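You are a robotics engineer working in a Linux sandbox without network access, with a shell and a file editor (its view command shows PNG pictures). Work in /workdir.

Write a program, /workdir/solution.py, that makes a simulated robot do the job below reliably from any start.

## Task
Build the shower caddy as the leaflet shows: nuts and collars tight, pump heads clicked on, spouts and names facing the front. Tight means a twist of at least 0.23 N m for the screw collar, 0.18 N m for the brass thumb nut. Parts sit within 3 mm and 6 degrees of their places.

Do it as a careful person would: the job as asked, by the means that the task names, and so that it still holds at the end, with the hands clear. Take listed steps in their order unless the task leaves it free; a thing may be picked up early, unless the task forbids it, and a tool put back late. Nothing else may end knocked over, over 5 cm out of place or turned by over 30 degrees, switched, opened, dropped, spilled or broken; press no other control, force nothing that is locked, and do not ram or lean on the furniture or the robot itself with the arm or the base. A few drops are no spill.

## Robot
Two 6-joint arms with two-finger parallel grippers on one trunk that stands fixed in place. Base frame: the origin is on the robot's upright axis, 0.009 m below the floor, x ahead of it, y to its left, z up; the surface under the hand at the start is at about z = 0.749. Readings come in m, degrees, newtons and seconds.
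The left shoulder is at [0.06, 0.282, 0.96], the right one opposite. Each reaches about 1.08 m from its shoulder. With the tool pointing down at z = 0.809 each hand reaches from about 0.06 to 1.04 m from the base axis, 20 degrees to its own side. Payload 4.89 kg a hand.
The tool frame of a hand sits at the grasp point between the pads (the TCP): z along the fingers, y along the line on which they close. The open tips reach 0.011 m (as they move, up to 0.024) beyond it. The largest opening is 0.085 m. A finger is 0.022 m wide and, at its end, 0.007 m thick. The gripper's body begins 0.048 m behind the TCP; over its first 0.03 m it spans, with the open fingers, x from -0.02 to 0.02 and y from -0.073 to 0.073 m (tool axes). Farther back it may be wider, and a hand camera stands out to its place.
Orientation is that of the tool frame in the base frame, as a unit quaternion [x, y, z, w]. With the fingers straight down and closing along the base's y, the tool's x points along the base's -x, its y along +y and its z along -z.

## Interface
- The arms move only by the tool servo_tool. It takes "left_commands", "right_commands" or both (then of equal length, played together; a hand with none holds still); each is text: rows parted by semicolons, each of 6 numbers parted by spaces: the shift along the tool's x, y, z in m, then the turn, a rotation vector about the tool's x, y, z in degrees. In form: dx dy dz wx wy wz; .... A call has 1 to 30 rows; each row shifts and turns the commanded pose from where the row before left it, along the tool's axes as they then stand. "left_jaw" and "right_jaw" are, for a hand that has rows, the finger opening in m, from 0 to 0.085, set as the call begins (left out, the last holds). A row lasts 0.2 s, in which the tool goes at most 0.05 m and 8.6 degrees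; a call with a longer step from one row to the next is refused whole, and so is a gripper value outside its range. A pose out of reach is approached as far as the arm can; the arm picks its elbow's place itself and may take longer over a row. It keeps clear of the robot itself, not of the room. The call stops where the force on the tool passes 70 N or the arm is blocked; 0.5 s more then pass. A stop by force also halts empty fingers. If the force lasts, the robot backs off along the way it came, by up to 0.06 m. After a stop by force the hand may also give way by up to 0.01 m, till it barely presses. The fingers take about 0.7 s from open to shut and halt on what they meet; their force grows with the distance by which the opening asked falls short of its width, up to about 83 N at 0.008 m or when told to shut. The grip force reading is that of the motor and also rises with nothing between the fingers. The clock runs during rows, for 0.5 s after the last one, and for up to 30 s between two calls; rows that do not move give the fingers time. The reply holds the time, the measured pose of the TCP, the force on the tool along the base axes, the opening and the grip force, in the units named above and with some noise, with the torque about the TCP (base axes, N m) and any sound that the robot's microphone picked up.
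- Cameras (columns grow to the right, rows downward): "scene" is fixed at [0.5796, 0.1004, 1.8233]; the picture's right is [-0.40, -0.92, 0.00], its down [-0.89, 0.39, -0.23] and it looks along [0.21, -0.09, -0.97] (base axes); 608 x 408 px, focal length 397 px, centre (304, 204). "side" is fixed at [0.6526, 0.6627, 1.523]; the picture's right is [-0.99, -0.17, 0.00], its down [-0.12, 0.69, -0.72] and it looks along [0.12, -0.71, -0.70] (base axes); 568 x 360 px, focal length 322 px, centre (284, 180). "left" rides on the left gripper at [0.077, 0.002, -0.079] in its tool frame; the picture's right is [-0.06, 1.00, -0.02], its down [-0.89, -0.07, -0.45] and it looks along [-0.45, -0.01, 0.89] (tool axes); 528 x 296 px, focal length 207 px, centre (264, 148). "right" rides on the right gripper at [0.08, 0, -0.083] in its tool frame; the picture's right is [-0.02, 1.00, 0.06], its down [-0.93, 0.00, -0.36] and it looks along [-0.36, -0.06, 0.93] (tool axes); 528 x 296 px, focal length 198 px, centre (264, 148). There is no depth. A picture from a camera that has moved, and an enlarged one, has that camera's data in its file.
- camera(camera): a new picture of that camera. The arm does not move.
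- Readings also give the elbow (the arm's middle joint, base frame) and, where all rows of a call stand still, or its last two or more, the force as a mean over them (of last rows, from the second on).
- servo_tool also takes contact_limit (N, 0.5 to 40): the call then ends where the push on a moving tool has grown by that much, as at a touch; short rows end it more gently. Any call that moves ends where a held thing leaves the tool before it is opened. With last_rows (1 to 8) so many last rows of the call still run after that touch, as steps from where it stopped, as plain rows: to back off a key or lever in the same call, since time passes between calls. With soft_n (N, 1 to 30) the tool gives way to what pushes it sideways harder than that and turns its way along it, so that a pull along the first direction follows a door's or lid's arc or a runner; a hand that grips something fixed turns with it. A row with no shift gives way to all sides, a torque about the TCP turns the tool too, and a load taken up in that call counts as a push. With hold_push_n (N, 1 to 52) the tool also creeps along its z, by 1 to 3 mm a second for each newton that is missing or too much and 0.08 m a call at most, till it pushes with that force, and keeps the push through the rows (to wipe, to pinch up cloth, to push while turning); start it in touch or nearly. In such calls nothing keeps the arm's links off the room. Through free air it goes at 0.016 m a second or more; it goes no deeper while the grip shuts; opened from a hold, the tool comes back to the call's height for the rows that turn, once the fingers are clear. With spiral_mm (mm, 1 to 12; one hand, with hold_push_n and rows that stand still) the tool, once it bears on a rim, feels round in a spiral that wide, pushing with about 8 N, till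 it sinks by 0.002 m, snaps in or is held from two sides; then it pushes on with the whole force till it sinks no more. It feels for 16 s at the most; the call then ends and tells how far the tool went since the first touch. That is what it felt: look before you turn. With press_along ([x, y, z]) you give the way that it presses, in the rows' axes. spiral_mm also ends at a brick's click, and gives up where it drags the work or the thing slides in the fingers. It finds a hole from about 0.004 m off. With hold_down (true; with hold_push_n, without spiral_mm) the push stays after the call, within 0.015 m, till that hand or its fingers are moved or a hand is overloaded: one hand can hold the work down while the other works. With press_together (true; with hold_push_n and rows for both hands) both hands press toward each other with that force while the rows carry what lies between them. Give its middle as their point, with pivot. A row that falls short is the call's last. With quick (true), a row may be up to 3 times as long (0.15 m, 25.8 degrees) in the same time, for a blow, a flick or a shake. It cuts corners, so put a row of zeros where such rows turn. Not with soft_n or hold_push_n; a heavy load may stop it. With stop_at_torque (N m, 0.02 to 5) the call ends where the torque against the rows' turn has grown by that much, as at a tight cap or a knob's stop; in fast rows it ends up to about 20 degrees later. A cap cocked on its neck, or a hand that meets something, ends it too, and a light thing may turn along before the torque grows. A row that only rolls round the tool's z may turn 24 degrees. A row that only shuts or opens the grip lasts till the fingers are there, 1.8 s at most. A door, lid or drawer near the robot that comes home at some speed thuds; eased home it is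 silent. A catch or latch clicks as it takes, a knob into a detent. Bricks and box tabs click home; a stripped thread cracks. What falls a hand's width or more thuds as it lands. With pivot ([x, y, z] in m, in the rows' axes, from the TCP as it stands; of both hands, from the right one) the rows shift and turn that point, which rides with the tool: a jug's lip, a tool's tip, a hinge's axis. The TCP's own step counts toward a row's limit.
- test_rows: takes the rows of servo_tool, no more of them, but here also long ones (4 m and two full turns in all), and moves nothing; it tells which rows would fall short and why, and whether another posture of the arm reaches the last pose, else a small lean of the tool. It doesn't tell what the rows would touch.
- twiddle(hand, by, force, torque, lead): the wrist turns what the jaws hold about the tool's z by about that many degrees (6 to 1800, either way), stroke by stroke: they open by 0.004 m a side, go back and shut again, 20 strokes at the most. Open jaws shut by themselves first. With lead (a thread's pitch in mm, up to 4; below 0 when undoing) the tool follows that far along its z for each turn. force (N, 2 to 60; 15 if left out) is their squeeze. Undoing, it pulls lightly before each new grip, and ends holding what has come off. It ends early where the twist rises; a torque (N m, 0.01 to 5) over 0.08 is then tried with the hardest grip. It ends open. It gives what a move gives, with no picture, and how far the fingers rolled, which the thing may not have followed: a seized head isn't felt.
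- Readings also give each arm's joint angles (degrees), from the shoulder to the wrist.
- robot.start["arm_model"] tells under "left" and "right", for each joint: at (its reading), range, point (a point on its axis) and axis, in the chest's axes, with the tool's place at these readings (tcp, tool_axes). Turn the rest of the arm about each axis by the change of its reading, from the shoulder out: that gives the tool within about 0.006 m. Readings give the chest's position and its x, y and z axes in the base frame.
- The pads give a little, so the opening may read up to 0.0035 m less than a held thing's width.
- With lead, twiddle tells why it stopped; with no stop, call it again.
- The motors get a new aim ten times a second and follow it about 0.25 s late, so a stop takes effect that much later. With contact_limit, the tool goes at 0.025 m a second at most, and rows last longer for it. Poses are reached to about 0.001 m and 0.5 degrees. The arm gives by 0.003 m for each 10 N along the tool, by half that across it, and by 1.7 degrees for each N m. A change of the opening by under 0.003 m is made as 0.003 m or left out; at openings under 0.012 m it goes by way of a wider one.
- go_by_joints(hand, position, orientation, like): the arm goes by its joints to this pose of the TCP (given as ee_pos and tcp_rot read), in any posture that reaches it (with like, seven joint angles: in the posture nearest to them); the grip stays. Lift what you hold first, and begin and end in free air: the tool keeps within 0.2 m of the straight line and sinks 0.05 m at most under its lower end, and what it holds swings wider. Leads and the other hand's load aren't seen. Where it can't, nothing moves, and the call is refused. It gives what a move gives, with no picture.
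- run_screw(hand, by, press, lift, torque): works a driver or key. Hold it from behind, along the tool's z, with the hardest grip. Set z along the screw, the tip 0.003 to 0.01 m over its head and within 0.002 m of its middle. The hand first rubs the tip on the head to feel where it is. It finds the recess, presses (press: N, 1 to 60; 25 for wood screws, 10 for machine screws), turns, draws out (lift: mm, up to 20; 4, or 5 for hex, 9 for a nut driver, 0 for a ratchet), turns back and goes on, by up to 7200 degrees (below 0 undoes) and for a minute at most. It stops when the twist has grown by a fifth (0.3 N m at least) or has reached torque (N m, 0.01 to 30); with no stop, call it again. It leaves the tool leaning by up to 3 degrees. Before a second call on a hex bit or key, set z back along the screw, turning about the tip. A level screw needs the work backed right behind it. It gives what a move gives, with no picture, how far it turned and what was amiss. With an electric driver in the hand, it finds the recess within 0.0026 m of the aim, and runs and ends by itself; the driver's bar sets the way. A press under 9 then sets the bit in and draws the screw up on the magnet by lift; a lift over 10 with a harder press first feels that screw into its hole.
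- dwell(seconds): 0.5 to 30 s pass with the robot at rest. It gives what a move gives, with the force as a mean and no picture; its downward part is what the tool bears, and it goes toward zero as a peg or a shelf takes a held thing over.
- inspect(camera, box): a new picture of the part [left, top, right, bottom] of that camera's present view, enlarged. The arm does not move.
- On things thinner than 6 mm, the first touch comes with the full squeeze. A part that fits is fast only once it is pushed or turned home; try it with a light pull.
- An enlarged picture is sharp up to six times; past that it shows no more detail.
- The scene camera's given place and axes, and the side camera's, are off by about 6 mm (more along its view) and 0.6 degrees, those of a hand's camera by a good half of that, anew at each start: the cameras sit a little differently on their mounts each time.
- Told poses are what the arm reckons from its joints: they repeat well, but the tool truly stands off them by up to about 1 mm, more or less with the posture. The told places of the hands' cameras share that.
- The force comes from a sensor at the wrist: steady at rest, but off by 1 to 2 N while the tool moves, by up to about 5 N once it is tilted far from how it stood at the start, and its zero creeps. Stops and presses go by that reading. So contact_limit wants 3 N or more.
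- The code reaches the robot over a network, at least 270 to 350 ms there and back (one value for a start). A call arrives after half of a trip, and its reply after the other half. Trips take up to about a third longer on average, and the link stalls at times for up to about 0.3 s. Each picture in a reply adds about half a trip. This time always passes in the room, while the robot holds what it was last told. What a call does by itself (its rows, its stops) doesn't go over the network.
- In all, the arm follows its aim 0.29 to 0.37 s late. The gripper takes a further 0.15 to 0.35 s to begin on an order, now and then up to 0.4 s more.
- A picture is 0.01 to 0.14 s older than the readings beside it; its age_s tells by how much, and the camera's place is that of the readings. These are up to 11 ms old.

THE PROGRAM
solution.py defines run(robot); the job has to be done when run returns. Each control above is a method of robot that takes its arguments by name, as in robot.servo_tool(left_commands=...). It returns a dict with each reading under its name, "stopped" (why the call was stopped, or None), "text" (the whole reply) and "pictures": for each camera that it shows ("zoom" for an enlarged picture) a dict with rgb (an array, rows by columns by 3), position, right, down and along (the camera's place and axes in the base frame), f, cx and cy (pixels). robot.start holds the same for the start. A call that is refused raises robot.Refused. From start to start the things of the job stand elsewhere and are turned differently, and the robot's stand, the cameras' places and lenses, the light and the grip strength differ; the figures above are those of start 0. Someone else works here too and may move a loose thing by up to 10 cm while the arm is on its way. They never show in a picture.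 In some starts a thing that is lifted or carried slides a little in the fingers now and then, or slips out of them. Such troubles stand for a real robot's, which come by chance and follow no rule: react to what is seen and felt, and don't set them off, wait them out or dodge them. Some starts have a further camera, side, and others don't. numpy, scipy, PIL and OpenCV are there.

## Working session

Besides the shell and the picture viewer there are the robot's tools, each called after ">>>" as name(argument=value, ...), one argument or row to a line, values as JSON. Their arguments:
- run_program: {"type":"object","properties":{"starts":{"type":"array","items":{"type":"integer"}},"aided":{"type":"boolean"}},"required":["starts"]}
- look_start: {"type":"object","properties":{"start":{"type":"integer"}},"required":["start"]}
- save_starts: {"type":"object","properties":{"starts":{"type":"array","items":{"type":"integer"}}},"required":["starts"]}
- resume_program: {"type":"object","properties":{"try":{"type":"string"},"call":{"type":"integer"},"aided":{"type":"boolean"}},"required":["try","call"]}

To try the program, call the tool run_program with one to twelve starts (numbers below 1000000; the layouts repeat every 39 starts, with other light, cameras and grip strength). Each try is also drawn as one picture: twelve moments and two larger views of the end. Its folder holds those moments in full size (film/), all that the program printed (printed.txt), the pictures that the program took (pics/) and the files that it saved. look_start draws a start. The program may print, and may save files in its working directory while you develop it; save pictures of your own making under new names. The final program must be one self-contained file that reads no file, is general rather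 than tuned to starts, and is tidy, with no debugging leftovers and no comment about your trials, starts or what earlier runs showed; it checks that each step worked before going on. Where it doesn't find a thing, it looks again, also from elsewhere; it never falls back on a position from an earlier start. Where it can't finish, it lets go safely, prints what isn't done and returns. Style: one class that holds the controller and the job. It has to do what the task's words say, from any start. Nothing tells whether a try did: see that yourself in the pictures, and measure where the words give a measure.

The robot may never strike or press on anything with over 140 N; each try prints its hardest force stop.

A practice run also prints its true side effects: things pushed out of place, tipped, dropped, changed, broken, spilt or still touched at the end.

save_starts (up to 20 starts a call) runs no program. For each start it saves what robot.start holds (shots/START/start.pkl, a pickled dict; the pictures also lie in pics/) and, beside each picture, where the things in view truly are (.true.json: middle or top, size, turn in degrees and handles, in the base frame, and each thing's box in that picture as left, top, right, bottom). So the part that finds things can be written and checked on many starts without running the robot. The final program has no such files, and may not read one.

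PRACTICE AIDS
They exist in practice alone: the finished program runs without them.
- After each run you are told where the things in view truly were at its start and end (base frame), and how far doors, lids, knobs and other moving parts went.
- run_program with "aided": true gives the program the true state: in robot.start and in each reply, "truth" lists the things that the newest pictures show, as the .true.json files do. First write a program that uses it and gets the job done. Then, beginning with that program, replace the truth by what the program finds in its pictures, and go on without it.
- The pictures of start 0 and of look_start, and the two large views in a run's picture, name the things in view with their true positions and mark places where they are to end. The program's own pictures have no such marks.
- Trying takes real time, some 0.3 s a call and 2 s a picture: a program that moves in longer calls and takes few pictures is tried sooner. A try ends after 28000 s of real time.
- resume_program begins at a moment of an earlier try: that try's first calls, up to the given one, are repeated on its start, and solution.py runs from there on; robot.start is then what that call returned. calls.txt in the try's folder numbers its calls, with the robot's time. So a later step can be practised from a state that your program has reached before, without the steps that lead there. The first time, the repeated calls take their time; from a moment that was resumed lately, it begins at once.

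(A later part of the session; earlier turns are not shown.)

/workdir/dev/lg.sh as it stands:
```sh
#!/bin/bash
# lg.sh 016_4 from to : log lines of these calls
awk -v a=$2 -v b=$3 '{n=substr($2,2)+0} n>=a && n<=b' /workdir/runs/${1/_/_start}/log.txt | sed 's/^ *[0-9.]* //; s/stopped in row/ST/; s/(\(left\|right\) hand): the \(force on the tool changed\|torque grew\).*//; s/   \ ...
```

```bash
cd /workdir/dev; ./lg.sh 055_228 545 592 170; cat harness.py
```

```text
#545 l 16 stop_=0.12 left_=0.0253 [675.6 128.3 872.9] F [-0.7 1.3 5.1] T -0.09 0.06 0.03 gap 29.6 31 e88 s-138
#546 l 15 quick=1 left_=0.0376 [675.8 127.9 873.4] F [0.6 -0.9 0.8] T 0.11 0.1 0.0 gap 38.1 0 e88 s162
#547 l 16 stop_=0.12 left_=0.026 [675.5 129.2 871.5] F [0.6 -0.2 1.2] T 0.07 0.21 -0.25 gap 29.6 24 e88 s-67 ST 14 
#548 l 3 left_=0.0376 [675.6 129.2 871.6] F [1. -0.6 0. ] T 0.07 0.15 0.02 gap 38.1 0 e88 s-67
#549 l 1 left_=0.0257 [675.6 129.2 871.6] F [1.2 -0.5 0.3] T 0.06 0.16 0.02 gap 29.6 24 e88 s-67
#550 l 2 [675.6 129.3 871.6] F [0.6 -0.4 -0.2] T 0.06 0.08 0.01 gap 29.6 24 e88 s-70
#551 l 2 [675.6 129.3 871.6] F [-0.2 -0.8 0.2] T 0.09 0.03 0.42 gap 29.6 23 e88 s-72
#552 l 2 [675.9 129.2 871.8] F [0.6 -0.2 0.8] T 0.01 -0.08 0.3 gap 29.6 24 e88 s-75
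#553 l 2 [675. 129.4 871. ] F [-0.8 -0.3 0.2] T 0.05 0.05 0.23 gap 29.6 23 e88 s-78
#554 l 2 [675.5 129.2 870.9] F [-0.2 0.1 1. ] T 0.08 0.03 0.25 gap 29.6 23 e88 s-81
#555 l 2 [675.5 129. 870.9] F [-0.5 0.5 1. ] T 0.11 0.06 0.24 gap 29.6 24 e88 s-84
#556 l 2 [675.4 129.2 870.9] F [-0.9 -0.1 0.3] T 0.05 -0.05 0.23 gap 29.6 23 e88 s-87
#557 l 2 [675.5 129. 871.4] F [0.2 1.3 -0.2] T -0.07 0.1 0.16 gap 29.6 24 e88 s-90
#558 l 2 [675.5 129.6 871.6] F [-0.4 0.4 0.8] T 0.04 0.05 0.21 gap 29.6 23 e88 s-93
#559 l 2 [675.9 128.6 871.3] F [-0.8 0.6 -0.1] T 0.02 -0.05 0.18 gap 29.6 23 e88 s-96
#560 l 2 [675.7 129.4 871.3] F [-0.3 -0.1 0.3] T 0.13 0.06 0.2 gap 29.6 23 e88 s-99
#561 l 2 [676.1 128.9 871.2] F [-0.1 0.9 0. ] T -0.01 0.02 0.2 gap 29.6 23 e88 s-102
#562 l 2 [676. 129.3 871.1] F [-1.2 0.4 0.6] T 0.04 -0.03 0.21 gap 29.6 24 e88 s-105
#563 l 2 [675.2 129.3 871. ] F [-0.4 0.7 0. ] T 0.02 -0.06 0.19 gap 29.6 23 e88 s-108
#564 l 2 [675.4 128.8 871. ] F [-0.6 0.6 -0.3] T -0.03 -0.02 0.19 gap 29.6 23 e88 s-111
#564 TIGHT False grip 23 0.02 0.01 0.42 0.3 0.23 0.25 0.24 0.23 0.16 0.21 0.18 0.2 0.2 0.21 0.19 0.19
#565 l 14 quick=1 left_=0.0376 [675.6 128.7 874.9] F [0.2 -0.5 0.2] T 0.06 0.05 0.01 gap 38.1 0 e87 s161
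#566 l 16 stop_=0.12 left_=0.0257 [675.4 128.9 874.8] F [0.3 -1.2 0.7] T -0.17 0.03 -0.02 gap 29.2 22 e88 s157 ST 4 
#567 l 3 left_=0.0372 [675.4 129.1 874.7] F [0.4 -0.6 0.5] T 0.08 0.05 0.02 gap 37.7 0 e88 s158
#568 l 1 left_=0.0236 [675.4 129.1 874.8] F [0.5 -0.4 0.6] T 0.04 0.08 0.02 gap 29.2 37 e88 s158
#569 l 2 [675.4 129.1 874.8] F [0.2 -0.1 0.4] T 0.04 0.05 0.01 gap 29.2 38 e88 s154
#570 l 2 [675.3 129.1 874.8] F [0.7 -0.6 0.3] T 0.09 0.12 0.11 gap 29.2 37 e88 s152
#571 l 2 [675.3 129.2 874.8] F [0.6 -0.6 0.9] T 0.06 0.11 0.17 gap 29.2 38 e88 s149
#572 l 2 [675.3 129.2 874.8] F [0.4 0. 0.6] T 0.02 0.07 0.23 gap 29.2 38 e88 s146
#573 l 2 [675.4 129.6 874.9] F [-0.1 -0.2 0.9] T 0.11 0.02 0.33 gap 29.2 37 e88 s143
#574 l 2 [675.7 129.4 874.9] F [0.6 0.5 0.1] T 0.13 0.08 0.3 gap 29.2 38 e88 s140
#575 l 2 [675.8 129.5 875. ] F [-0.5 1.2 1. ] T 0.37 0.12 0.31 gap 29.2 37 e88 s137
#576 l 2 [675.8 129.5 875.1] F [0.1 0. 0.5] T 0.05 -0.01 0.25 gap 29.2 37 e88 s134
#577 l 2 [675.4 128.9 875.2] F [0.5 -0.1 -0.2] T 0.18 -0.01 0.23 gap 29.2 38 e88 s131
#578 l 2 [675.6 129.5 875. ] F [-0.5 0.6 0. ] T 0.16 0.09 0.28 gap 29.2 38 e88 s128
#579 l 2 [675.3 129.3 875.1] F [0.5 0.3 -0.4] T 0.23 -0.08 0.26 gap 29.2 38 e88 s125
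#580 l 2 [675.2 129.2 875.1] F [0.1 0.2 0.5] T 0.2 0.14 0.31 gap 29.2 37 e88 s122
#581 l 2 [676.1 129. 875.4] F [0.3 0.3 1.5] T 0.16 0.03 0.32 gap 29.2 37 e88 s119
#582 l 2 [675.6 129.4 875.4] F [-1.3 1.2 0.5] T 0.07 0.13 0.41 gap 29.2 38 e88 s116
#583 l 2 [675.2 129.1 875.2] F [-2.2 -0.9 1.1] T -0.01 0.15 0.51 gap 29.2 38 e88 s113
#583 TIGHT True grip 38 0.02 0.01 0.11 0.17 0.23 0.33 0.3 0.31 0.25 0.23 0.28 0.26 0.31 0.32 0.41 0.51
#584 l 1 left_=0.0382 [675.6 128.9 875.2] F [-0.4 -0.7 1.2] T 0.1 -0.05 0.02 gap 38.4 0 e88 s112
#585 l 3 [675.6 129.2 904.7] F [-0.3 0.3 1. ] T -0.03 -0.03 0.0 gap 38.4 0 e86 s112
#587 l 4 [714.6 134.8 948.6] F [-0.5 -0.8 -0.1] T 0.12 -0.06 0.0 gap 38.4 0 e76 s111
#588 fit collar dark 0.78 [673.7 131. 847.2] h-121.8 t0.1 moved [-1.7 2.6 -2.4] [-0. -0. 0.1] [586, 588]
#589 l 17 [709.7 185.3 994.8] F [0.6 0.1 -0.2] T -0.01 0.08 0.0 gap 38.4 0 e86 s9
#590 !!! find_caddy RuntimeError('the caddy is not to be seen')
#590 FOLLOW [0. 0. 0.] [0. 0. 0.]
#591 l 1 left_=0.0474 [709.8 185.3 994.7] F [0.5 0. -0.1] T 0.01 0.07 0.0 gap 47.3 0 e86 s9
#592 l 3 [709.5 185.6 1024.5] F [0.2 0.2 0.5] T -0.03 0.07 0.0 gap 47.6 0 e84 s9


# ======================= dev harness
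import time as _t, pickle as _p, os as _os, traceback as _tb
np.set_printoptions(precision=1, suppress=True, linewidth=200)
_log = open('log.txt', 'w', buffering=1); _S = Record(n=0, c=None, k=0, t0=_t.time()); _os.makedirs('ov', exist_ok=True)
def _say(*a): print('%6.1f #%d' % (_S.c.reading['time_s'], _S.n), *a, file=_log)
def _P(p): return '%s h%.1f t%.1f' % (p[:3, 3], heading(p), np.degrees(np.arccos(min(1, p[2, 2]))))
class _R:
    def __init__(s, r): s.r = r; s.start = r.start; s.Refused = r.Refused
    def __getattr__(s, name):
        def f(**k):
            r = getattr(s.r, name)(**k); _S.n += 1
            if name == 'servo_tool':
                h = 'left' if 'left_commands' in k else 'right'
                ex = [l.replace("; the commanded pose now lies on the row's line, as far along as the tool got", '')[:170] for l in r['text'].split('\n') if not l.startswith(('left_', 'right_', 'chest', 'time_s', 'left joints', 'right joints'))]
                print('%6.1f #%d   .' % (r['time_s'], _S.n), h[0], k[h + '_commands'].count(';') + 1, *[a[:5] + '=%.3g' % v for a, v in k.items() if not isinstance(v, (str, list))], 1000 * np.array(r[h + '_ee_pos']), 'F', np.array(r[h + '_contact_force']), 'T', *r[h + '_wrist_torque'], 'gap %.1f %.0f' % (1000 * r[h + '_finger_gap'], r[h + '_gripper_force']), 'e%.0f s%.0f' % tuple(r[h + '_joint angles'][3::3]), *ex, file=_log)
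            elif 'truth' in r: _S.truth = r['truth']
            return r
        return f
def _draw(view, items, tag):
    im = cv2.resize((255 * view.light[..., ::-1] ** .42).clip(0, 255).astype('u1'), None, fx=1.5, fy=1.5, interpolation=cv2.INTER_CUBIC) if not hasattr(view, 'im') else view.im
    for (shape, pose, others), c in items:
        for u in project(view, apply(pose, seen_edges(view, shape, pose, view.blockers + others, 6)[:, :3])): cv2.circle(im, tuple(np.round(((u + .5) * 1.5 - .5) * 16).astype(int)), 14, c, -1, cv2.LINE_AA, 4)
    cv2.putText(im, '%d %s' % (view.n, tag), (4, 42 if hasattr(view, 'im') else 20), 0, .7, (0, 255, 255), 2); view.im = im
    cv2.imwrite('ov/%04d.jpg' % view.n, im)
def _wrap(name, before=None, after=None):
    f = getattr(CaddyBuilder, name)
    def g(s, *a, **k):
        m = before(s, *a, **k) if before else None; r = None
        try: r = f(s, *a, **k); return r
        except Exception as e:
            if not hasattr(e, 'told'): e.told = 1; _say('!!!', name, repr(e)[:200])
            raise
        finally:
            if after: after(s, m, r, *a, **k)
    setattr(CaddyBuilder, name, g)
_refine = refine
def refine(*a, **k):
    r = _refine(*a, **k); _S.clear = r[0]; return r
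def _dump(s, tag): _p.dump({k: v for k, v in vars(s).items() if k not in ('robot', 'grasps', 'lens', 'reading') and (k != 'floor' or tag == 'first')} | ({'lens': s.lens} if tag == 'first' else {}) | {'reading': {k: v for k, v in s.reading.items() if k != 'pictures'}}, open('ov/%s.pkl' % tag, 'wb'))
def _fit(s, m, r, views, thing, *a, **k):
    mid = Z * 115 * s.scale if thing.name == 'pump' else thing.middle
    _say('fit', thing.name, thing.colour, '%.2f' % _S.clear, _P(thing.pose), 'moved', apply(thing.pose - m, mid), turn_between(m, thing.pose), [v.n for v in views])
    for view in views: _draw(view, [((thing.shape, thing.pose, s.screens(thing, thing.pose)), (0, 0, 255))], '%s %.2f' % (thing.name, _S.clear))
_wrap('fit', lambda s, v, t, *a, **k: t.pose, _fit)
def _cg(s, m, r, view, *a):
    if not s.held: return
    t = s.held.thing; _say('grip', t.name, '%.2f' % _S.clear, 'foot', (s.held.offset - m)[:3, 3], turn_between(m, s.held.offset)); _draw(view, [((t.shape, s.in_hand(), []), (0, 255, 0))], 'held %.2f' % _S.clear)
_wrap('check_grip', lambda s, *a: s.held.offset, _cg)
_wrap('close_up', None, lambda s, *a, **k: _dump(s, '%04d' % _S.n)); _wrap('develop', None, lambda s, m, r, *a: setattr(r, 'n', _S.n))
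_wrap('reach_for', lambda s, t, p: _say('HOVER', t.name, t.colour, _P(t.pose), p.hand, 'tilt', p.pick.tilt, 'closing', p.pick.closing, p.place.closing, 'at', p.pick.point, 'cost %.0f' % p.cost))
_wrap('install', lambda s: _say('== STEP', s.left_to_do()[0].name, s.left_to_do()[0].colour, s.left_to_do()[0].place, 'real %.0f cpu %.0f' % (_t.time() - _S.t0, _t.process_time())))
def _fl(s, *a):
    _say('LOOK s=%.4f z=%.1f' % (s.scale, s.table), 'missing', [(t.name, t.colour) for g in s.missing() for t in g]); _dump(s, 'first' if not _S.k else 'look%04d' % _S.n); _S.k += 1
_wrap('first_look', None, _fl); _wrap('review', lambda s, *a: _dump(s, 'pre%04d' % _S.n), _fl)
_wrap('base_move', None, lambda s, m, r: _say('BASE', _P(s.base.pose), '->', r and (_P(r.caddy.pose), [t.name for t in r.in_the_way], [(p.hand, p.pick.tilt) for p in r.plans], r.lift)))
_wrap('stroke_plan', None, lambda s, m, r, t: r and _say('SCREW', r[0], 'tilt', r[1].tilt, 'arc', 10 * len(r[2]) - 10))
_wrap('feel', None, lambda s, m, r, h, goal, *a, **k: _say('feel', r, (s.tool(h) - goal)[:3, 3]))
_wrap('seek', None, lambda s, m, r, seat: s.held and _say('SEEK', r, (s.in_hand() - seat)[:3, 3], turn_between(seat, s.in_hand())))
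_wrap('peer_at', None, lambda s, m, r, *a: setattr(_S, 'views', r))
def _ex(s, m, r, t, rough, w):
    if not r: return
    if r[0]: r[0].ex = 1
    _say('EXAM', t.name, _P(rough), '->', r[0] and '%s %.2f %s' % (r[0].name, r[1].clear, _P(r[1].pose)), [v.n for v in _S.views])
    for v in _S.views: _draw(v, [((r[0].shape, r[1].pose, []), (0, 0, 255)) if r[0] else ((t.shape, rough, []), (255, 0, 255))], 'exam ' + t.name)
_wrap('examine', None, _ex)
_travel = CaddyBuilder.travel; _S.rng = None
def _tr(s, hand, goal, jaw=None):
    D = globals().get('DROP', [])
    if s.held and s.held.thing.name in D and not hasattr(s.held.thing, 'ex') and not s.held.thing.astray:
        D.remove(s.held.thing.name); _S.rng = _S.rng or np.random.default_rng(int(s.table * 1000)); way = s.path(hand, goal, s.gap(hand))
        k = min(int(_S.rng.integers(4, 13)), max(len(way) - 2, 1)); s.lead(hand, way[:k]); _say('DROP', s.held.thing.name, _P(s.in_hand()))
        s.lead(hand, way[k:k + 4] or way[-1:], jaw=s.gap(hand) + 9); s.dropped()
    _travel(s, hand, goal, jaw)
CaddyBuilder.travel = _tr
_wrap('stopover', None, lambda s, m, r, *a: r and _say('STOP', _P(r[0])))
_wrap('lettered', None, lambda s, m, r, v, t: _say('NAME', t.colour, turn_between(t.pose, r)))
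_wrap('twist', None, lambda s, m, r, h: _S.tw.append(r)); _S.tw = []
_wrap('tighten', lambda s, *a: _S.tw.clear(), lambda s, m, r, h, *a: _say('TIGHT', r, 'grip %.0f' % s.reading[h + '_gripper_force'], *_S.tw))
_wrap('find_caddy', lambda s, *a: s.base.pose, lambda s, m, r, *a: _say('FOLLOW', (s.base.pose - m)[:3, 3], turn_between(m, s.base.pose)))
for _n in ('take', 'insert', 'screw', 'click_on', 'bring_base', 'put_down', 'build'): _wrap(_n)
def run(robot):
    c = _S.c = CaddyBuilder(_R(robot))
    if 'STEPS' in globals(): c.steps = [c.steps[i] for i in STEPS]
    if globals().get('LAX'):
        CaddyBuilder.screw = lambda s, t: setattr(t, 'fast', True); ps = c.persist
        def lax(s, a):
            r = ps(a)
            if not r and a == c.install:
                k = c.left_to_do()[0]; _say('!!! GAVE UP', k.name); ps(c.free_hands)
                if k.name in ('tray', 'bottle', 'plate'): return False
                c.steps = [x for x in c.steps if x is not k and not (k.name == 'pump' and x.name in ('collar', 'head') and x.place[0] == k.place[0])]; return True
            return r
        CaddyBuilder.persist = lax
    try: c.build()
    except Exception: print('\n'.join(l[:110] for l in _tb.format_exc().split('\n') if '^^' not in l and '~~' not in l)[-700:]); return
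    _say('END real %.0f cpu %.0f' % (_t.time() - _S.t0, _t.process_time())); _dump(c, 'end')
def resumed(robot, run, tag):
    """builder with the pickled state of an earlier run"""
    d = '/workdir/runs/' + run.replace('_', '_start') + '/ov/'; r = _R(robot); now = robot.start
    r.start = _p.load(open('/workdir/shots/%d/start.pkl' % (int(run.split('_')[1]) % 39), 'rb')); c = _S.c = CaddyBuilder(r)
    vars(c).update(_p.load(open(d + 'first.pkl', 'rb'))); vars(c).update(_p.load(open(d + ('%04d' % tag if isinstance(tag, int) else tag) + '.pkl', 'rb'))); c.note(now); _S.k = 0
    for t in c.things: vars(t).update({k: v for k, v in vars(c.new_thing(t.name, t.colour)).items() if k not in ('pose', 'seat', 'checked', 'fast', 'astray') or not hasattr(t, k)})
    _dump(c, 'first'); return c
```

View /workdir/runs/055_start228/film.png

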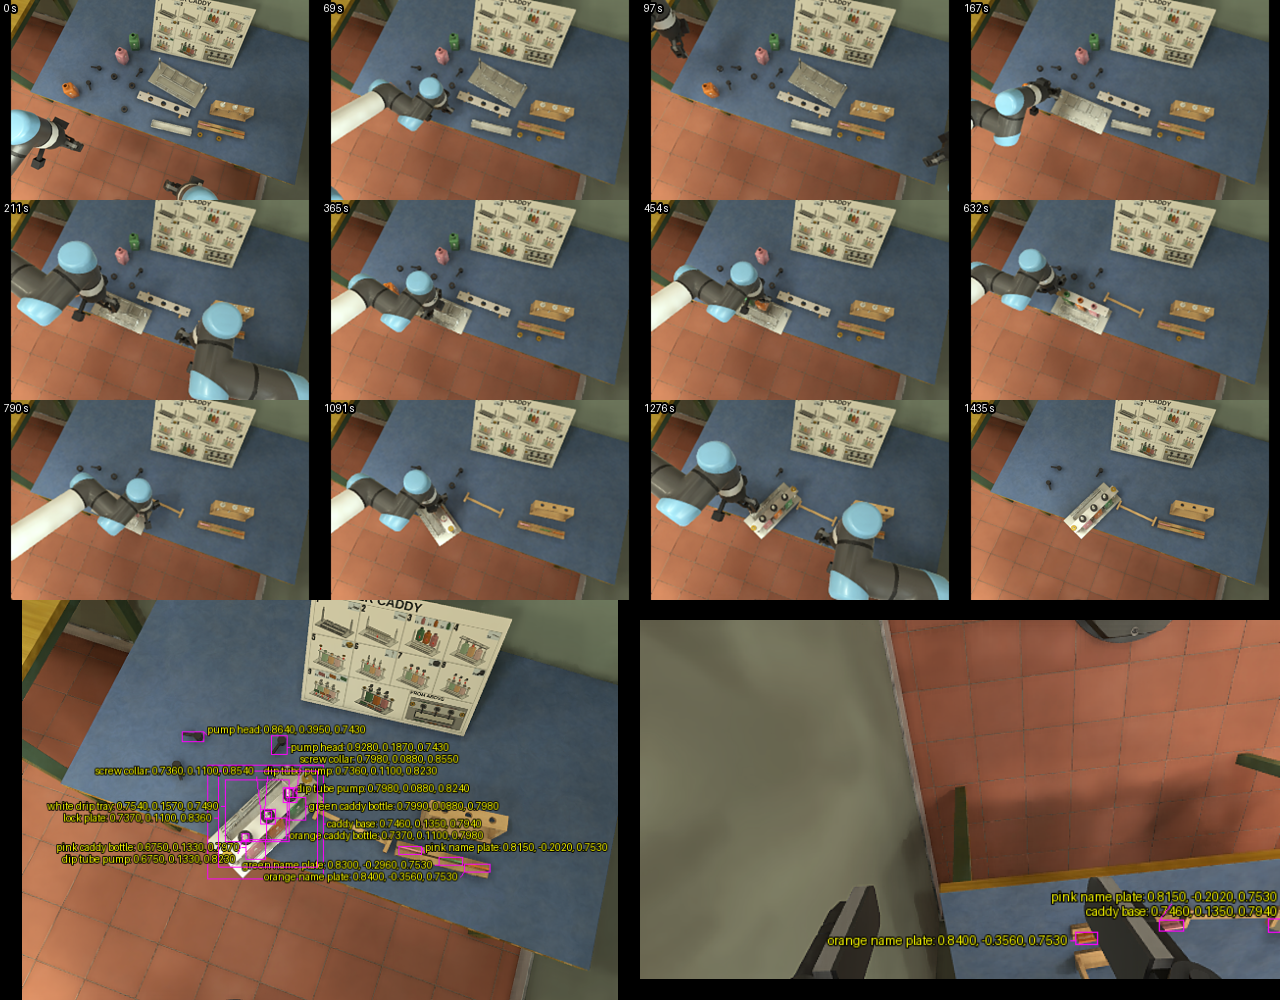

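```bash
cd /workdir/runs; grep -hE "TIGHT|FOLLOW|SCREW" 055_start228/log.txt | cut -c1-150 | head -30; echo; for d in 047_* 050_* 054_* 055_* 038_* 035_*; do echo -n "$d: "; grep -E "TIGHT|FOLLOW" $d/log.txt | awk '{ if ($3=="TIGHT") {printf "%s%d ", ($4=="True"?"T":"F"), NF-7} else { s=$0; sub(/.*\] \[/,"",s); gsub(/\]/,"",s); n=split(s,a," "); printf "(%s) ", a[n]} }'; echo; done | cut -c1-170
```

```text
 111.5 #77 FOLLOW [ 0.  -0.1 -0.1] [ 0.1 -0.   0.1]
 170.4 #90 FOLLOW [0.4 0.2 0. ] [-0.  -0.   0.5]
 230.6 #137 FOLLOW [-0.2  0.3 -0.1] [0. 0. 0.]
 309.6 #175 FOLLOW [-0.1 -0.  -0.1] [-0.  0.  0.]
 564.5 #288 SCREW left tilt 0 arc 300
 650.2 #314 TIGHT True grip 24 0.01 0.22 0.25 0.24 0.32 0.32
 661.4 #321 FOLLOW [-1.  -0.3  0. ] [-0.  -0.  -0.1]
 701.8 #340 SCREW left tilt 0 arc 300
 792.9 #366 TIGHT True grip 24 0.01 0.2 0.25 0.3 0.37
 802.5 #373 FOLLOW [0.9 0.3 0. ] [-0.   0.  -0.6]
 966.7 #447 SCREW left tilt 0 arc 300
1027.3 #474 TIGHT True grip 23 0.03 0.02 0.43 0.26 0.41 0.33 0.28 0.24 0.32 0.34 0.28 0.35 0.29 0.34 0.35
1036.4 #479 FOLLOW [-30.3  19.1   0. ] [  0.    0.  -28.7]
1072.3 #497 SCREW left tilt 0 arc 300
1117.5 #513 TIGHT True grip 24 0.01 0.01 0.39 0.36
1125.7 #518 FOLLOW [ 0.3 -0.3  0. ] [-0.  -0.  -1.9]
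1160.3 #536 SCREW left tilt 0 arc 300
1224.3 #564 TIGHT False grip 23 0.02 0.01 0.42 0.3 0.23 0.25 0.24 0.23 0.16 0.21 0.18 0.2 0.2 0.21 0.19 0.19
1255.8 #583 TIGHT True grip 38 0.02 0.01 0.11 0.17 0.23 0.33 0.3 0.31 0.25 0.23 0.28 0.26 0.31 0.32 0.41 0.51
1266.7 #590 FOLLOW [0. 0. 0.] [0. 0. 0.]
1298.7 #624 FOLLOW [0. 0. 0.] [0. 0. 0.]
1331.0 #656 FOLLOW [0. 0. 0.] [0. 0. 0.]
1363.5 #688 FOLLOW [0. 0. 0.] [0. 0. 0.]
1395.6 #720 FOLLOW [0. 0. 0.] [0. 0. 0.]
1427.6 #752 FOLLOW [0. 0. 0.] [0. 0. 0.]

047_start200: (-1.6) T4 (0.1) T4 (-0.2) T3 (0.) T3 (-0.) T3 (-0.) 
047_start201: (-0.2) (-0.5) (-0.2) T2 (0.4) T6 (-0.) T2 (0.1) T3 (-0.1) T3 (0.) (-0.2) 
047_start202: (-0.) (-0.1) T12 (0.7) F15 T2 (0.1) T3 (-0.9) T7 (0.) T3 (-3.6) 
047_start203: (0.1) T2 (-0.1) T3 (-0.1) T3 (0.) T8 (-0.) T5 (0.) 
047_start204: (-0.1) T2 (0.1) T3 (0.) T3 (-0.) T3 (0.) (0.) T3 (-0.) 
047_start205: (-0.2) F15 T7 (0.8) F15 T8 (-0.2) T4 (-0.) T7 (0.) T4 (-0.) (0.2) 
047_start206: (0.4) (0.2) T10 (0.2) T3 (-0.4) T3 (0.) T3 (0.) T3 (-0.1) 
047_start207: (-0.3) F15 T2 (-0.6) T4 (0.2) T3 (-0.4) T3 (0.) T7 (0.) 
050_start210: (0.2) T7 (0.3) F15 T3 (-0.3) T2 (0.) T3 (-0.1) T3 (0.) 
050_start211: (-0.2) T2 (-0.2) T3 (-0.4) T4 (0.1) T6 (-0.5) T3 (0.4) (-0.1) 
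050_start212: T2 (0.1) F15 T2 (-0.6) T2 (-0.) T3 (-0.1) T3 (0.) 
050_start213: (-0.2) (-0.) F15 T7 (0.2) F15 T2 (-0.3) T6 (-0.) T3 (-0.) T3 (0.1) (0.1) (0.1) (0.1) 
050_start214: (-0.) T7 (-0.2) T2 (-0.3) T3 (-0.1) T3 (0.1) T2 (-0.) (-0.2) (-0.1) (0.1) (0.) (0.1) 
050_start215: (0.1) T6 (-0.1) T7 (-0.1) T3 (0.) T3 (-0.) (-0.) T3 (-0.1) 
050_start216: (-0.5) (0.) (-1.5) (0.7) (0.6) (0.7) (0.8) (0.8) 
050_start217: (-1.6) T2 (0.1) T2 (-0.4) T3 (-0.1) T3 (0.) T3 (0.) 
054_start218: (-0.) T2 (0.1) T2 (-0.3) T6 (0.) T3 (0.) T3 (-0.) 
054_start219: T9 (0.3) (0.1) F15 T2 (-0.4) T2 (-0.) T7 (0.) T3 (-0.) (-0.) 
054_start220: (0.) (0.2) T2 (0.9) T10 (0.) T3 (0.1) T3 (-0.) T3 (0.1) 
054_start221: T8 (-0.2) (-0.1) T3 (0.3) T3 (0.1) T3 (-0.) T8 (-0.) (-0.1) 
054_start222: (-0.) (-0.1) (0.) (-0.) (-0.) (0.) 
054_start223: T2 (0.2) (-0.) T2 (-0.4) T4 (-0.1) T3 (0.1) T3 (-0.) 
054_start224: (-0.7) (0.6) T10 (0.2) T3 (0.) T3 (-0.) T3 (-0.) T5 (0.) (0.) 
054_start225: (0.1) (-0.2) T2 (0.1) T3 (-0.) T3 (-0.) T3 (0.) T3 (-0.) 
055_start226: (-0.2) F15 T2 (0.4) T12 (-0.1) T7 (0.) T3 (0.) T3 (-0.1) 
055_start227: (0.) (-0.1) (0.1) F15 T2 (0.1) F15 T3 (-0.) T5 (0.) T9 (-0.1) T5 (0.) 
055_start228: (0.1) (0.5) (0.) (0.) T5 (-0.1) T4 (-0.6) T14 (-28.7) T3 (-1.9) F15 T15 (0.) (0.) (0.) (0.) (0.) (0.) 
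055_start229: (0.2) T13 (-0.6) F15 T4 (0.2) (-0.1) (-0.) T3 (0.1) T3 (0.) T3 (0.) 
055_start230: (-0.1) T2 (0.) T6 (0.2) T3 (-0.1) T3 (0.) T4 (0.) (-0.1) (-0.1) (0.) 
055_start231: (-0.2) (0.1) T4 (-0.1) F5 T4 (-0.4) (0.3) T3 (-0.3) T3 (0.) T3 (-0.) (-0.5) (0.3) (-0.7) (0.3) (-0.1) 
055_start232: (-0.1) T6 (0.2) T6 (-0.2) T3 (0.) T3 (-0.) T2 (0.) (0.) (0.) 
055_start233: (-8.7) (-10.8) (-8.2) (-8.8) (-1.1) 
038_start140: (0.9) F15 T2 (-0.1) T13 (-0.2) T2 (-0.) T3 (-0.) T8 (0.) 
038_start143: T5 (0.4) T2 (-0.3) T3 (0.) T3 (-0.) T3 (0.) (0.1) (-0.) (-0.) (-0.) (-0.) (0.) 
038_start144: T12 (0.1) (0.2) F15 T2 (-0.1) T3 (-0.) T3 (0.) T5 (0.) 
038_start151: (0.3) (0.) (0.) (0.) (-0.1) (-0.) 
038_start172: (0.) (-0.) F15 T2 (0.1) T2 (-0.8) T4 (0.) T3 (0.) T3 (-0.) 
038_start177: (0.1) (0.4) (-0.2) (0.) T10 (-0.2) F5 F15 T2 (-0.2) T3 (-0.1) T3 (-0.) T3 (-0.2) 
038_start178: (-0.6) (0.1) T2 (0.) T7 (-0.3) T3 (-0.2) T3 (0.1) T3 (0.1) 
038_start181: (-0.2) (-0.6) F15 F15 T4 (0.7) F15 T6 (-0.) T3 (0.1) T6 (-0.1) T3 (0.) 
035_start124: (0.2) T3 (0.1) T7 (-0.2) T4 (-10.) T3 (-1.) T5 (-11.2) 
035_start128: (0.3) T5 (0.2) (-0.1) T2 (-0.2) T3 (0.) T3 (0.) T3 (-0.) 
035_start129: (12.) (-0.) T2 (0.9) T2 (-0.) T2 (0.) T3 (0.) T6 (0.) 
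035_start130: (0.2) T7 (0.3) T4 (-0.4) T3 (0.) T3 (0.) T3 (-0.) 
035_start131: T2 (-0.8) T9 (-0.3) T3 (-0.) T2 (0.) T3 (0.1) 
035_start132: (-0.2) T4 (0.3) T7 (-0.1) T3 (0.) T5 (-0.1) T3 (0.) 
035_start134: T2 (-0.3) T12 (0.) T3 (-0.1) T3 (-0.) T3 (-0.5) 
035_start137: (0.1) T6 (-0.2) T7 (-0.2) (0.1) T4 (-0.1) T3 (-0.) T5 (0.) 
```

```bash
cd /workdir/dev; ./lg.sh 055_233 0 240 150 | grep -v "^#[0-9]* [lr] [0-9]" | grep -v "feel True" | head -60
```

```text
#32 LOOK s=1.0730 z=738.3 missing []
#32 BASE [894.5 -133.7 738.3] h-97.4 t0.0 -> None
#32 == STEP tray None [0. -25.1 6. ] real 250 cpu 56
#32 HOVER tray light [672.8 -121.1 738.3] h83.6 t0.0 right tilt 0 closing 90 270 at [0. 0. 17.2] cost 3
#36 fit tray light 0.93 [673.5 -121.2 738.9] h83.7 t0.0 moved [0.8 -0.1 0.6] [-0. 0. 0.1] [36, 34]
#38 feel False [-0.1 -0.5 0.4]
#39 fit tray light 0.87 [673.6 -119.5 738.9] h83.7 t0.0 moved [0.1 1.7 0.1] [-0. 0. 0.] [39]
#44 grip tray 0.85 foot [0.1 0.1 -0. ] [-0. 0.2 -0.4]
#44 fit base light 0.81 [894.8 -134.3 739.7] h-97.2 t0.0 moved [0.3 -0.5 1.4] [-0. 0. 0.2] [44, 42]
#48 feel False [0.1 0. 3.8]
#48 SEEK True [-0. 1.1 2.8] [-0.5 -0.3 0.1]
#53 fit tray light 0.86 [868.8 -130.1 745.9] h-96.5 t0.0 moved [0.7 0.7 -0.3] [0. -0. 0.7] [51, 53]
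#53 == STEP bottle green [-70. 28. 6.] real 320 cpu 61
#53 HOVER bottle green [876.9 145.2 738.8] h45.5 t0.0 right tilt -35 closing 90 180 at [0. 0. 121.3] cost 18
#57 fit bottle green 0.78 [877. 143.9 739.7] h43.3 t0.1 moved [0. -1.3 0.9] [-0.1 -0. -2.2] [57, 55]
#59 feel False [0.2 -0.2 0.6]
#64 grip bottle 0.75 foot [0.1 0.1 -0.2] [0.2 -0.2 0.4]
#64 fit base light 0.76 [893.4 -134.2 740. ] h-97.5 t0.0 moved [-1.3 0. 0.2] [0. 0. -0.3] [64, 62]
#66 SEEK True [0.4 0.1 1.1] [-0. 0. 0.1]
#71 fit bottle green 0.70 [933. -63.5 747.6] h-96.3 t0.0 moved [-0. 0.2 1.3] [0. -0. 1.2] [69, 71]
#71 == STEP bottle orange [0. 28. 6.] real 367 cpu 64
#71 HOVER bottle orange [674.1 350.4 740.1] h59.7 t0.0 right tilt -30 closing 90 180 at [0. 0. 121.3] cost 15
#75 fit bottle orange 0.86 [675.5 349. 739.7] h59.9 t0.1 moved [1.3 -1.4 -0.4] [-0. -0. 0.2] [75, 73]
#77 feel False [0.3 0.6 0. ]
#82 grip bottle 0.74 foot [0.1 0.3 -0.3] [0.2 -0.1 0.4]
#82 fit base light 0.74 [894.2 -134.3 740.1] h-97.6 t0.0 moved [0.7 -0.1 0.1] [0. 0. -0.] [82, 80]
#84 SEEK True [-0.5 0.1 0.9] [-0. -0.1 0.2]
#89 fit bottle orange 0.78 [922.7 -138.4 747.9] h-96.4 t0.1 moved [-1.3 -0.2 1.4] [0. 0. 1.2] [87, 89]
#89 == STEP bottle pink [70. 28. 6.] real 414 cpu 68
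#89 HOVER bottle pink [845.9 297.9 739.9] h58.2 t0.0 right tilt -50 closing 90 180 at [0. 0. 121.3] cost 35
#93 fit bottle pink 0.81 [845.9 295.9 740. ] h56.6 t0.1 moved [-0. -2. 0.1] [-0.1 -0.1 -1.5] [93, 91]
#95 feel False [0.7 -0.2 -0.4]
#98 grip bottle 0.76 foot [1.6 0.5 -1.6] [-0.1 0.5 0.2]
#98 fit base light 0.54 [888.2 -135.4 740. ] h-95.2 t0.1 moved [-5.9 -1.1 -0.1] [0. 0. 2.4] [98]
#129 SEEK False [1.3 -3.2 13.9] [-0.5 -0.2 -0.3]
#131 grip bottle 0.78 foot [0.7 0. -0.8] [-0.5 0.2 -0.4]
#131 fit base light 0.56 [881. -137. 739.8] h-91.9 t0.1 moved [-7.3 -1.6 -0.1] [0.1 0. 3.2] [131]
#162 SEEK False [0.1 -1.8 15.6] [-0.5 -0.1 -0.5]
#164 grip bottle 0.78 foot [0.1 0.1 -0.2] [-0. 0.1 -0. ]
#164 fit base light 0.56 [873.4 -139. 739.7] h-88.6 t0.2 moved [-7.6 -2. -0.1] [0. 0. 3.4] [164]
#195 SEEK False [-1.2 0.2 16. ] [0.1 0.2 -1.2]
#195 !!! insert RuntimeError('the bottle does not go in')
#197 grip bottle 0.81 foot [-0. -0.1 -0. ] [0.2 0.1 0.2]
#199 feel False [0.1 -0.3 0.7]
#235 FOLLOW [20.7 5.5 -0.2] [-0. -0. -8.7]
#235 LOOK s=1.0730 z=739.7 missing []
#235 == STEP bottle pink [70. 28. 6.] real 796 cpu 90
#235 HOVER bottle pink [846.9 295. 740. ] h-33.8 t0.4 right tilt -50 closing 180 180 at [0. 0. 121.3] cost 35
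#240 fit bottle pink 0.81 [848.7 297. 739.2] h-32.6 t0.3 moved [1.8 2. -0.8] [0. 0. 1.2] [240, 238]
```

```bash
cd /workdir; grep -n "    def \|^def " src/e_look.py src/c_vision.py | sed 's/src\///' | awk -F: '{printf "%s:%s %s; ", substr($1,1,1), $2, $3}' | sed 's/    def //g; s/def //g; s/self, //g' | fold -w 4000; echo; python3 - <<'E'
import re
s=open('/workdir/src/e_look.py').read()
for n in ('fit','find_caddy','landmark','screens','locate','look_from','visible','twist'):
    m=re.search(r'    def %s\(.*?(?=\n    def |\n    # ---|\Z)'%n,s,re.S); print(m.group(0))
E
```

```text
e:16 __init__(robot); e:37 note(reply); e:44 tool(hand); e:47 gap(hand); e:50 force(hand); e:53 twist(hand); e:56 enlarge(camera, box); e:59 develop(camera, picture); e:80 overview(camera); e:87 close_up(hand, points, margin); e:101 survey(self); e:112 new_thing(name, colour=None); e:121 resting(thing, astray=False); e:129 others(*but); e:132 explained(view, colour); e:140 unexplained(view, colour); e:157 table_top(self); e:160 blobs(view, thing); e:172 match(view, thing, rest, pixel, reach); e:179 settle(views, thing, pose, reach=6, swing=4, depth=0.25, others=()); e:188 lift(view, views, thing, pose); e:201 rolled(views, thing, pose); e:213 borne(thing, poses); e:219 sightings(view, views, things, hints); e:235 plausible(views, thing, pose, share=0.3); e:240 spot(views, wanted); e:264 adopt(thing, pose); e:271 screens(thing, pose, near=170); e:278 racked(thing, pose); e:282 fit(views, thing, reach); e:300 level(thing); e:308 lose(thing, pose); e:316 correct(thing, pose); e:326 landmark(self); e:330 find_caddy(views, pivot); e:341 look_from(hand, poses, points, margin); e:349 peer_at(thing, pose, height, turns=(0, -60, 60)); e:368 locate(hand, thing, reach); e:375 visible(thing); e:380 lettered(view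, thing); e:392 read_name(thing); e:399 map_floor(views); e:417 taken(thing, pose); e:424 missing(self); e:433 known(name, colour=None); e:436 aim_at_fingers(hand, views); e:450 find_base(views); e:469 gauge(views); e:489 calibrate(views, things); e:498     unpack(x); e:504     place(x); e:521 first_look(self); e:541 review(self); e:552 recount(views, things); e:570 exposed(view, thing, pose, share); e:575 examine(thing, rough, wanted); c:5 camera_pose(picture); c:10 new_view(camera, picture); c:24 perceived(light); c:28 shade(view, colour); c:49 commonest(tones, guess); c:56 heeding(view, heed); c:63 focused(view, thing, pose); c:71 project(view, points, pose=None); c:77 sight(view, pixel, through, normal=Z); c:83 pixel_size(view, point); c:87 within(view, pixels, margin=2); c:91 sample(image, pixels, mode=cv2.INTER_LINEAR); c:97 fill(canvas, outlines, value); c:105 seen_edges(view, shape, pose, others=(), spacing=4); c:117 edge_pixels(view, found, pose, camera=None); c:124 doubled(normals); c:128 support(view, found, poses); c:136 nearest_edges(view, pixels, normals, spread); c:154 adjust(sightings, place, sigmas, spreads); c:162 pixels_at(values); c:186 silhouette(view, thing, pose); c:190 sweep(view, thing, poses, reach, normal=Z, others=()); c:222 refine(views, thing, pose, sigmas, axes=np.eye(3), pivot=None, others=()); c:232     place(x, start=pose, count=len(sightings)); c:242 weakest(views, thing, pose, others); c:253 coverage(view, thing, pose, others); c:266 pad_edges(opening); 
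    def fit(self, views, thing, reach):
        """Measures a thing that should be within reach of where it is thought to be."""
        depth = 0.25 if len(views) < 2 else 0.6 if thing.name == "tray" and not thing.astray else 2
        freedom = (depth, self.screens(thing, thing.pose))
        clear, pose = self.settle(views, thing, thing.pose, reach, 4, *freedom)
        if clear < 0.6:
            wider = self.settle(views, thing, thing.pose, 22, 16, *freedom)
            clear, pose = wider if wider[0] > max(clear + 0.12, 0.5) else (clear, pose)
        shifted = (thing.name in self.LONG and thing is not self.landmark()
                   and weakest(views, thing, pose, self.screens(thing, pose)) < 0.15)
        if clear < 0.35 or shifted:
            if not thing.seat and thing is not self.base:
                self.lose(thing, thing.pose)
            raise RuntimeError(f"the {thing.name} is not where it should be")
        self.correct(thing, pose)
        if len(views) > 1 and thing.kind.stands == (0,) and not thing.seat and not thing.astray:
            self.level(thing)

    def find_caddy(self, views, pivot):
        """Measures the caddy, which may have been shifted or have turned about the pivot."""
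        landmark, fits = self.landmark(), []
        for swing, reach in ((0, 4), (50, 14), (30, 110)):
            poses = moved(landmark.pose, turn=np.outer(np.arange(-swing, swing + 1, 2), Z), pivot=pivot)
            fits.append(self.settle(views, landmark, sweep(views[0], landmark, poses, reach)[1], 8, 2))
        clear, pose = max(fits, key=lambda fit: fit[0])
        if clear < 0.3:
            raise RuntimeError("the caddy is not to be seen")
        self.correct(landmark, pose)

    def landmark(self):
        """The part by which the caddy is best seen from above."""
        return next((plate for plate in self.known("plate") if plate.seat), self.base)

    def screens(self, thing, pose, near=170):
        """The shapes and poses of what stands near enough to hide the thing."""
        slot = [(np.array(block(60, 18, 0, 8 * self.scale) + hollow(60, 2.6, 1, 8)), pose)]
        around = [(other.shape, other.pose) for other in self.others(thing, self.held and self.held.thing)
                  if length((other.pose - pose)[:2, 3]) < near + other.radius]
        return around + slot * self.racked(thing, pose)

    def locate(self, hand, thing, reach):
        """Measures a thing from where the hand is and from beside that. Returns the first picture."""
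        poses = self.vantages(hand, self.tool(hand), self.gap(hand), thing, thing.pose)[::-1]
        views = self.look_from(hand, poses, self.visible(thing), reach + 3)[::-1]
        self.fit(views, thing, reach)
        return views[0]

    def look_from(self, hand, poses, points, margin):
        """Close-ups of the points from each pose, the last one first. The hand stands at the first pose."""
        views = [self.close_up(hand, points, margin)]
        for pose in poses[1:]:
            self.steer(hand, pose)
            views.insert(0, self.close_up(hand, points, margin))
        return views

    def visible(self, thing):
        """The corners of a thing, less those that are sunk in a bottle or a rack."""
        low = 95 * self.scale if thing.name == "pump" and thing.pose[2, 2] > 0.9 else 0
        return apply(thing.pose, thing.corners[thing.corners[:, 2] >= low])

    def twist(self, hand):
        return self.reading[f"{hand}_wrist_torque"][2]
```

```bash
cd /workdir/dev; ./ov.sh 2 0.7 055_233:98,82,80,131; python3 - <<'E'
import re
s=open('/workdir/src/e_look.py').read()
for n in ('settle','correct'):
    m=re.search(r'    def %s\(.*?(?=\n    def |\n    # ---|\Z)'%n,s,re.S); print(m.group(0))
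s=open('/workdir/src/c_vision.py').read()
for n in ('refine','sweep','adjust','seen_edges'):
    m=re.search(r'def %s\(.*?(?=\ndef |\n# ---|\Z)'%n,s,re.S); print(m.group(0))
E
```

```text
    def settle(self, views, thing, pose, reach=6, swing=4, depth=0.25, others=()):
        """Searches one or two views near a pose, then fits the thing to all views. Returns support and pose."""
        turns = [0] if thing.kind.sides == ROUND and abs(pose[2, 2]) > 0.9 else np.linspace(-swing, swing, 3 + swing)
        poses = moved(pose, turn=np.outer(turns, Z), pivot=apply(pose, thing.middle))
        starts = [sweep(view, thing, poses, reach, others=[*view.blockers, *others])[1] for view in views[:2]]
        tilt = 3 if thing.astray or thing.name == "pump" and not thing.seat else 0.1
        return max((refine(views, thing, start, (3, 3, depth, tilt, tilt, 3), others=others)
                    for start in starts + [pose] * (len(views) > 1)), key=lambda fit: fit[0])

    def correct(self, thing, pose):
        """Notes a thing's pose. With the base or the lock plate on it, the whole caddy shifts and turns."""
        if thing is self.base or thing is self.landmark():
            was = thing.pose
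            shift, turn = (pose - was)[:3, 3] * (1, 1, 0), wrap(heading(pose) - heading(was)) * Z
            for other in self.things:
                if other.seat or other is self.base:
                    other.pose = moved(other.pose, shift, turn, was[:3, 3])
        thing.pose = pose

def refine(views, thing, pose, sigmas, axes=np.eye(3), pivot=None, others=()):
    """Fits the thing's edges to the views, free by sigmas along and about the axes. Returns support and pose."""
    pivot = apply(pose, thing.middle) if pivot is None else pivot
    views = [focused(view, thing, pose) for view in views]
    for spreads in ((4, 3, 2, 2), (1.5, 1, 1, 0.7)):
        sightings = [(view, seen_edges(view, thing.shape, pose, [*view.blockers, *others])) for view in views]
        sightings = [(view, found) for view, found in sightings if len(found) >= 12]
        if not sightings:
            return 0.0, pose

        def place(x, start=pose, count=len(sightings)):
            grown = frame(thing.middle) @ np.diag([1 + x[6]] * 3 + [1]) @ frame(-thing.middle)
            return [(moved(start, axes @ x[:3], axes @ x[3:6], pivot) @ grown, None)] * count

        best = adjust(sightings, place, (*sigmas, 0.01 if len(views) > 1 else 0.003), spreads)
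        pose = place(np.r_[best[:6], 0])[0][0]
    return np.average([support(view, found, pose) for view, found in sightings],
                      weights=[len(found) for _, found in sightings]), pose


def sweep(view, thing, poses, reach, normal=Z, others=()):
    """Slides the thing, in each of the poses, over the picture. Returns the best score and pose."""
    view, size = focused(view, thing, poses[0]), pixel_size(view, apply(poses[0], thing.middle))
    cell = max(1.0, np.clip(reach / 8, thing.radius / 120, thing.radius / 20) / size)
    colour = shade(view, thing.colour).astype(np.float32) - shade(view, "table")
    evidence = cv2.resize(np.dstack([view.grain * max(1, 0.6 * cell), colour]).astype(np.float32), None,
                          fx=1 / cell, fy=1 / cell, interpolation=cv2.INTER_AREA)
    span = int(reach / size / cell) + 1
    evidence = np.pad(cv2.GaussianBlur(evidence, (0, 0), 0.7), ((span, span + 2), (span, span + 2), (0, 0)))
    best = (-1.0, poses[0])
    for pose in poses:
        found = seen_edges(view, thing.shape, pose, others, 2 * cell)
        if len(found) < 12:
            continue
        pixels, normals = edge_pixels(view, found, pose)
        cells = ((pixels + 0.5) / cell).astype(int)
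        low, high = cells.min(0), cells.max(0) + 1
        lines = np.zeros((*(high - low)[::-1], 2), np.float32)
        np.add.at(lines, tuple((cells - low).T[::-1]), doubled(normals) / len(cells))
        area = fill(np.zeros(lines.shape[:2], np.float32),
                    [(outline + 0.5) / cell - 0.5 - low for outline in silhouette(view, thing, pose)], 1)
        area *= fill(np.zeros_like(area), [(pixels + 0.5) / cell - 0.5 - low], 1)
        template = np.dstack([lines, 0.5 * area / max(area.sum(), 1)]).astype(np.float32)
        window = evidence[low[1]:high[1] + 2 * span, low[0]:high[0] + 2 * span]
        _, score, _, where = cv2.minMaxLoc(cv2.matchTemplate(window, template, cv2.TM_CCORR))
        if score > best[0]:
            anchor = apply(pose, found[:, :3].mean(0))
            there = sight(view, project(view, anchor) + (np.array(where) - span) * cell, anchor, normal)
            best = (score, moved(pose, there - anchor))
    return best


def adjust(sightings, place, sigmas, spreads):
    """Fits parameters with these prior sigmas to the (view, edges) sightings.

    place(x) gives, for each sighting, the pose of its edges and the pose of its camera.
    """
    sigmas = np.asarray(sigmas, float)
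    x = np.zeros(len(sigmas))

    def pixels_at(values):
        return np.vstack([project(view, apply(pose, found[:, :3]), camera)
                          for (view, found), (pose, camera) in zip(sightings, place(values * sigmas))])

    start = pixels_at(x)
    motion = np.stack([100 * (pixels_at(step) - start) for step in 0.01 * np.eye(len(x))], axis=-1)
    for spread in spreads:
        misses, normals, weights = [], [], []
        for (view, found), (pose, camera) in zip(sightings, place(x * sigmas)):
            pixels, across = edge_pixels(view, found, pose, camera)
            miss, clear = nearest_edges(view, pixels, across, spread)
            misses.append(miss)
            normals.append(across)
            weights.append(clear * min(1, 40 / len(clear)))
        misses, weights = np.concatenate(misses), np.concatenate(weights)
        slopes = (motion * np.vstack(normals)[..., None]).sum(1)
        step = np.zeros(len(x))
        for _ in range(6):
            trust = weights / (1 + ((misses - slopes @ step) / (0.5 * spread)) ** 2) / spread ** 2
            step = np.linalg.solve((slopes.T * trust) @ slopes + np.eye(len(x)), slopes.T @ (trust * misses) - x)
        x += step
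    return x * sigmas


def seen_edges(view, shape, pose, others=(), spacing=4):
    """The edges of a shape, in its own frame, that neither it nor the other (shape, pose) pairs hide."""
    eye = view.pose[:3, 3]
    middle = apply(pose, Z * shape[:, 5].max() / 2)
    found = edges(shape, apply(inverse(pose), eye), max(spacing * pixel_size(view, middle), 0.4))
    found = found[within(view, project(view, apply(pose, found[:, :3])))]
    for body, place in [(shape, pose), *others]:
        back = inverse(place)
        found = found[~hidden(body, apply(back @ pose, found[:, :3]), apply(back, eye))]
    return found
```

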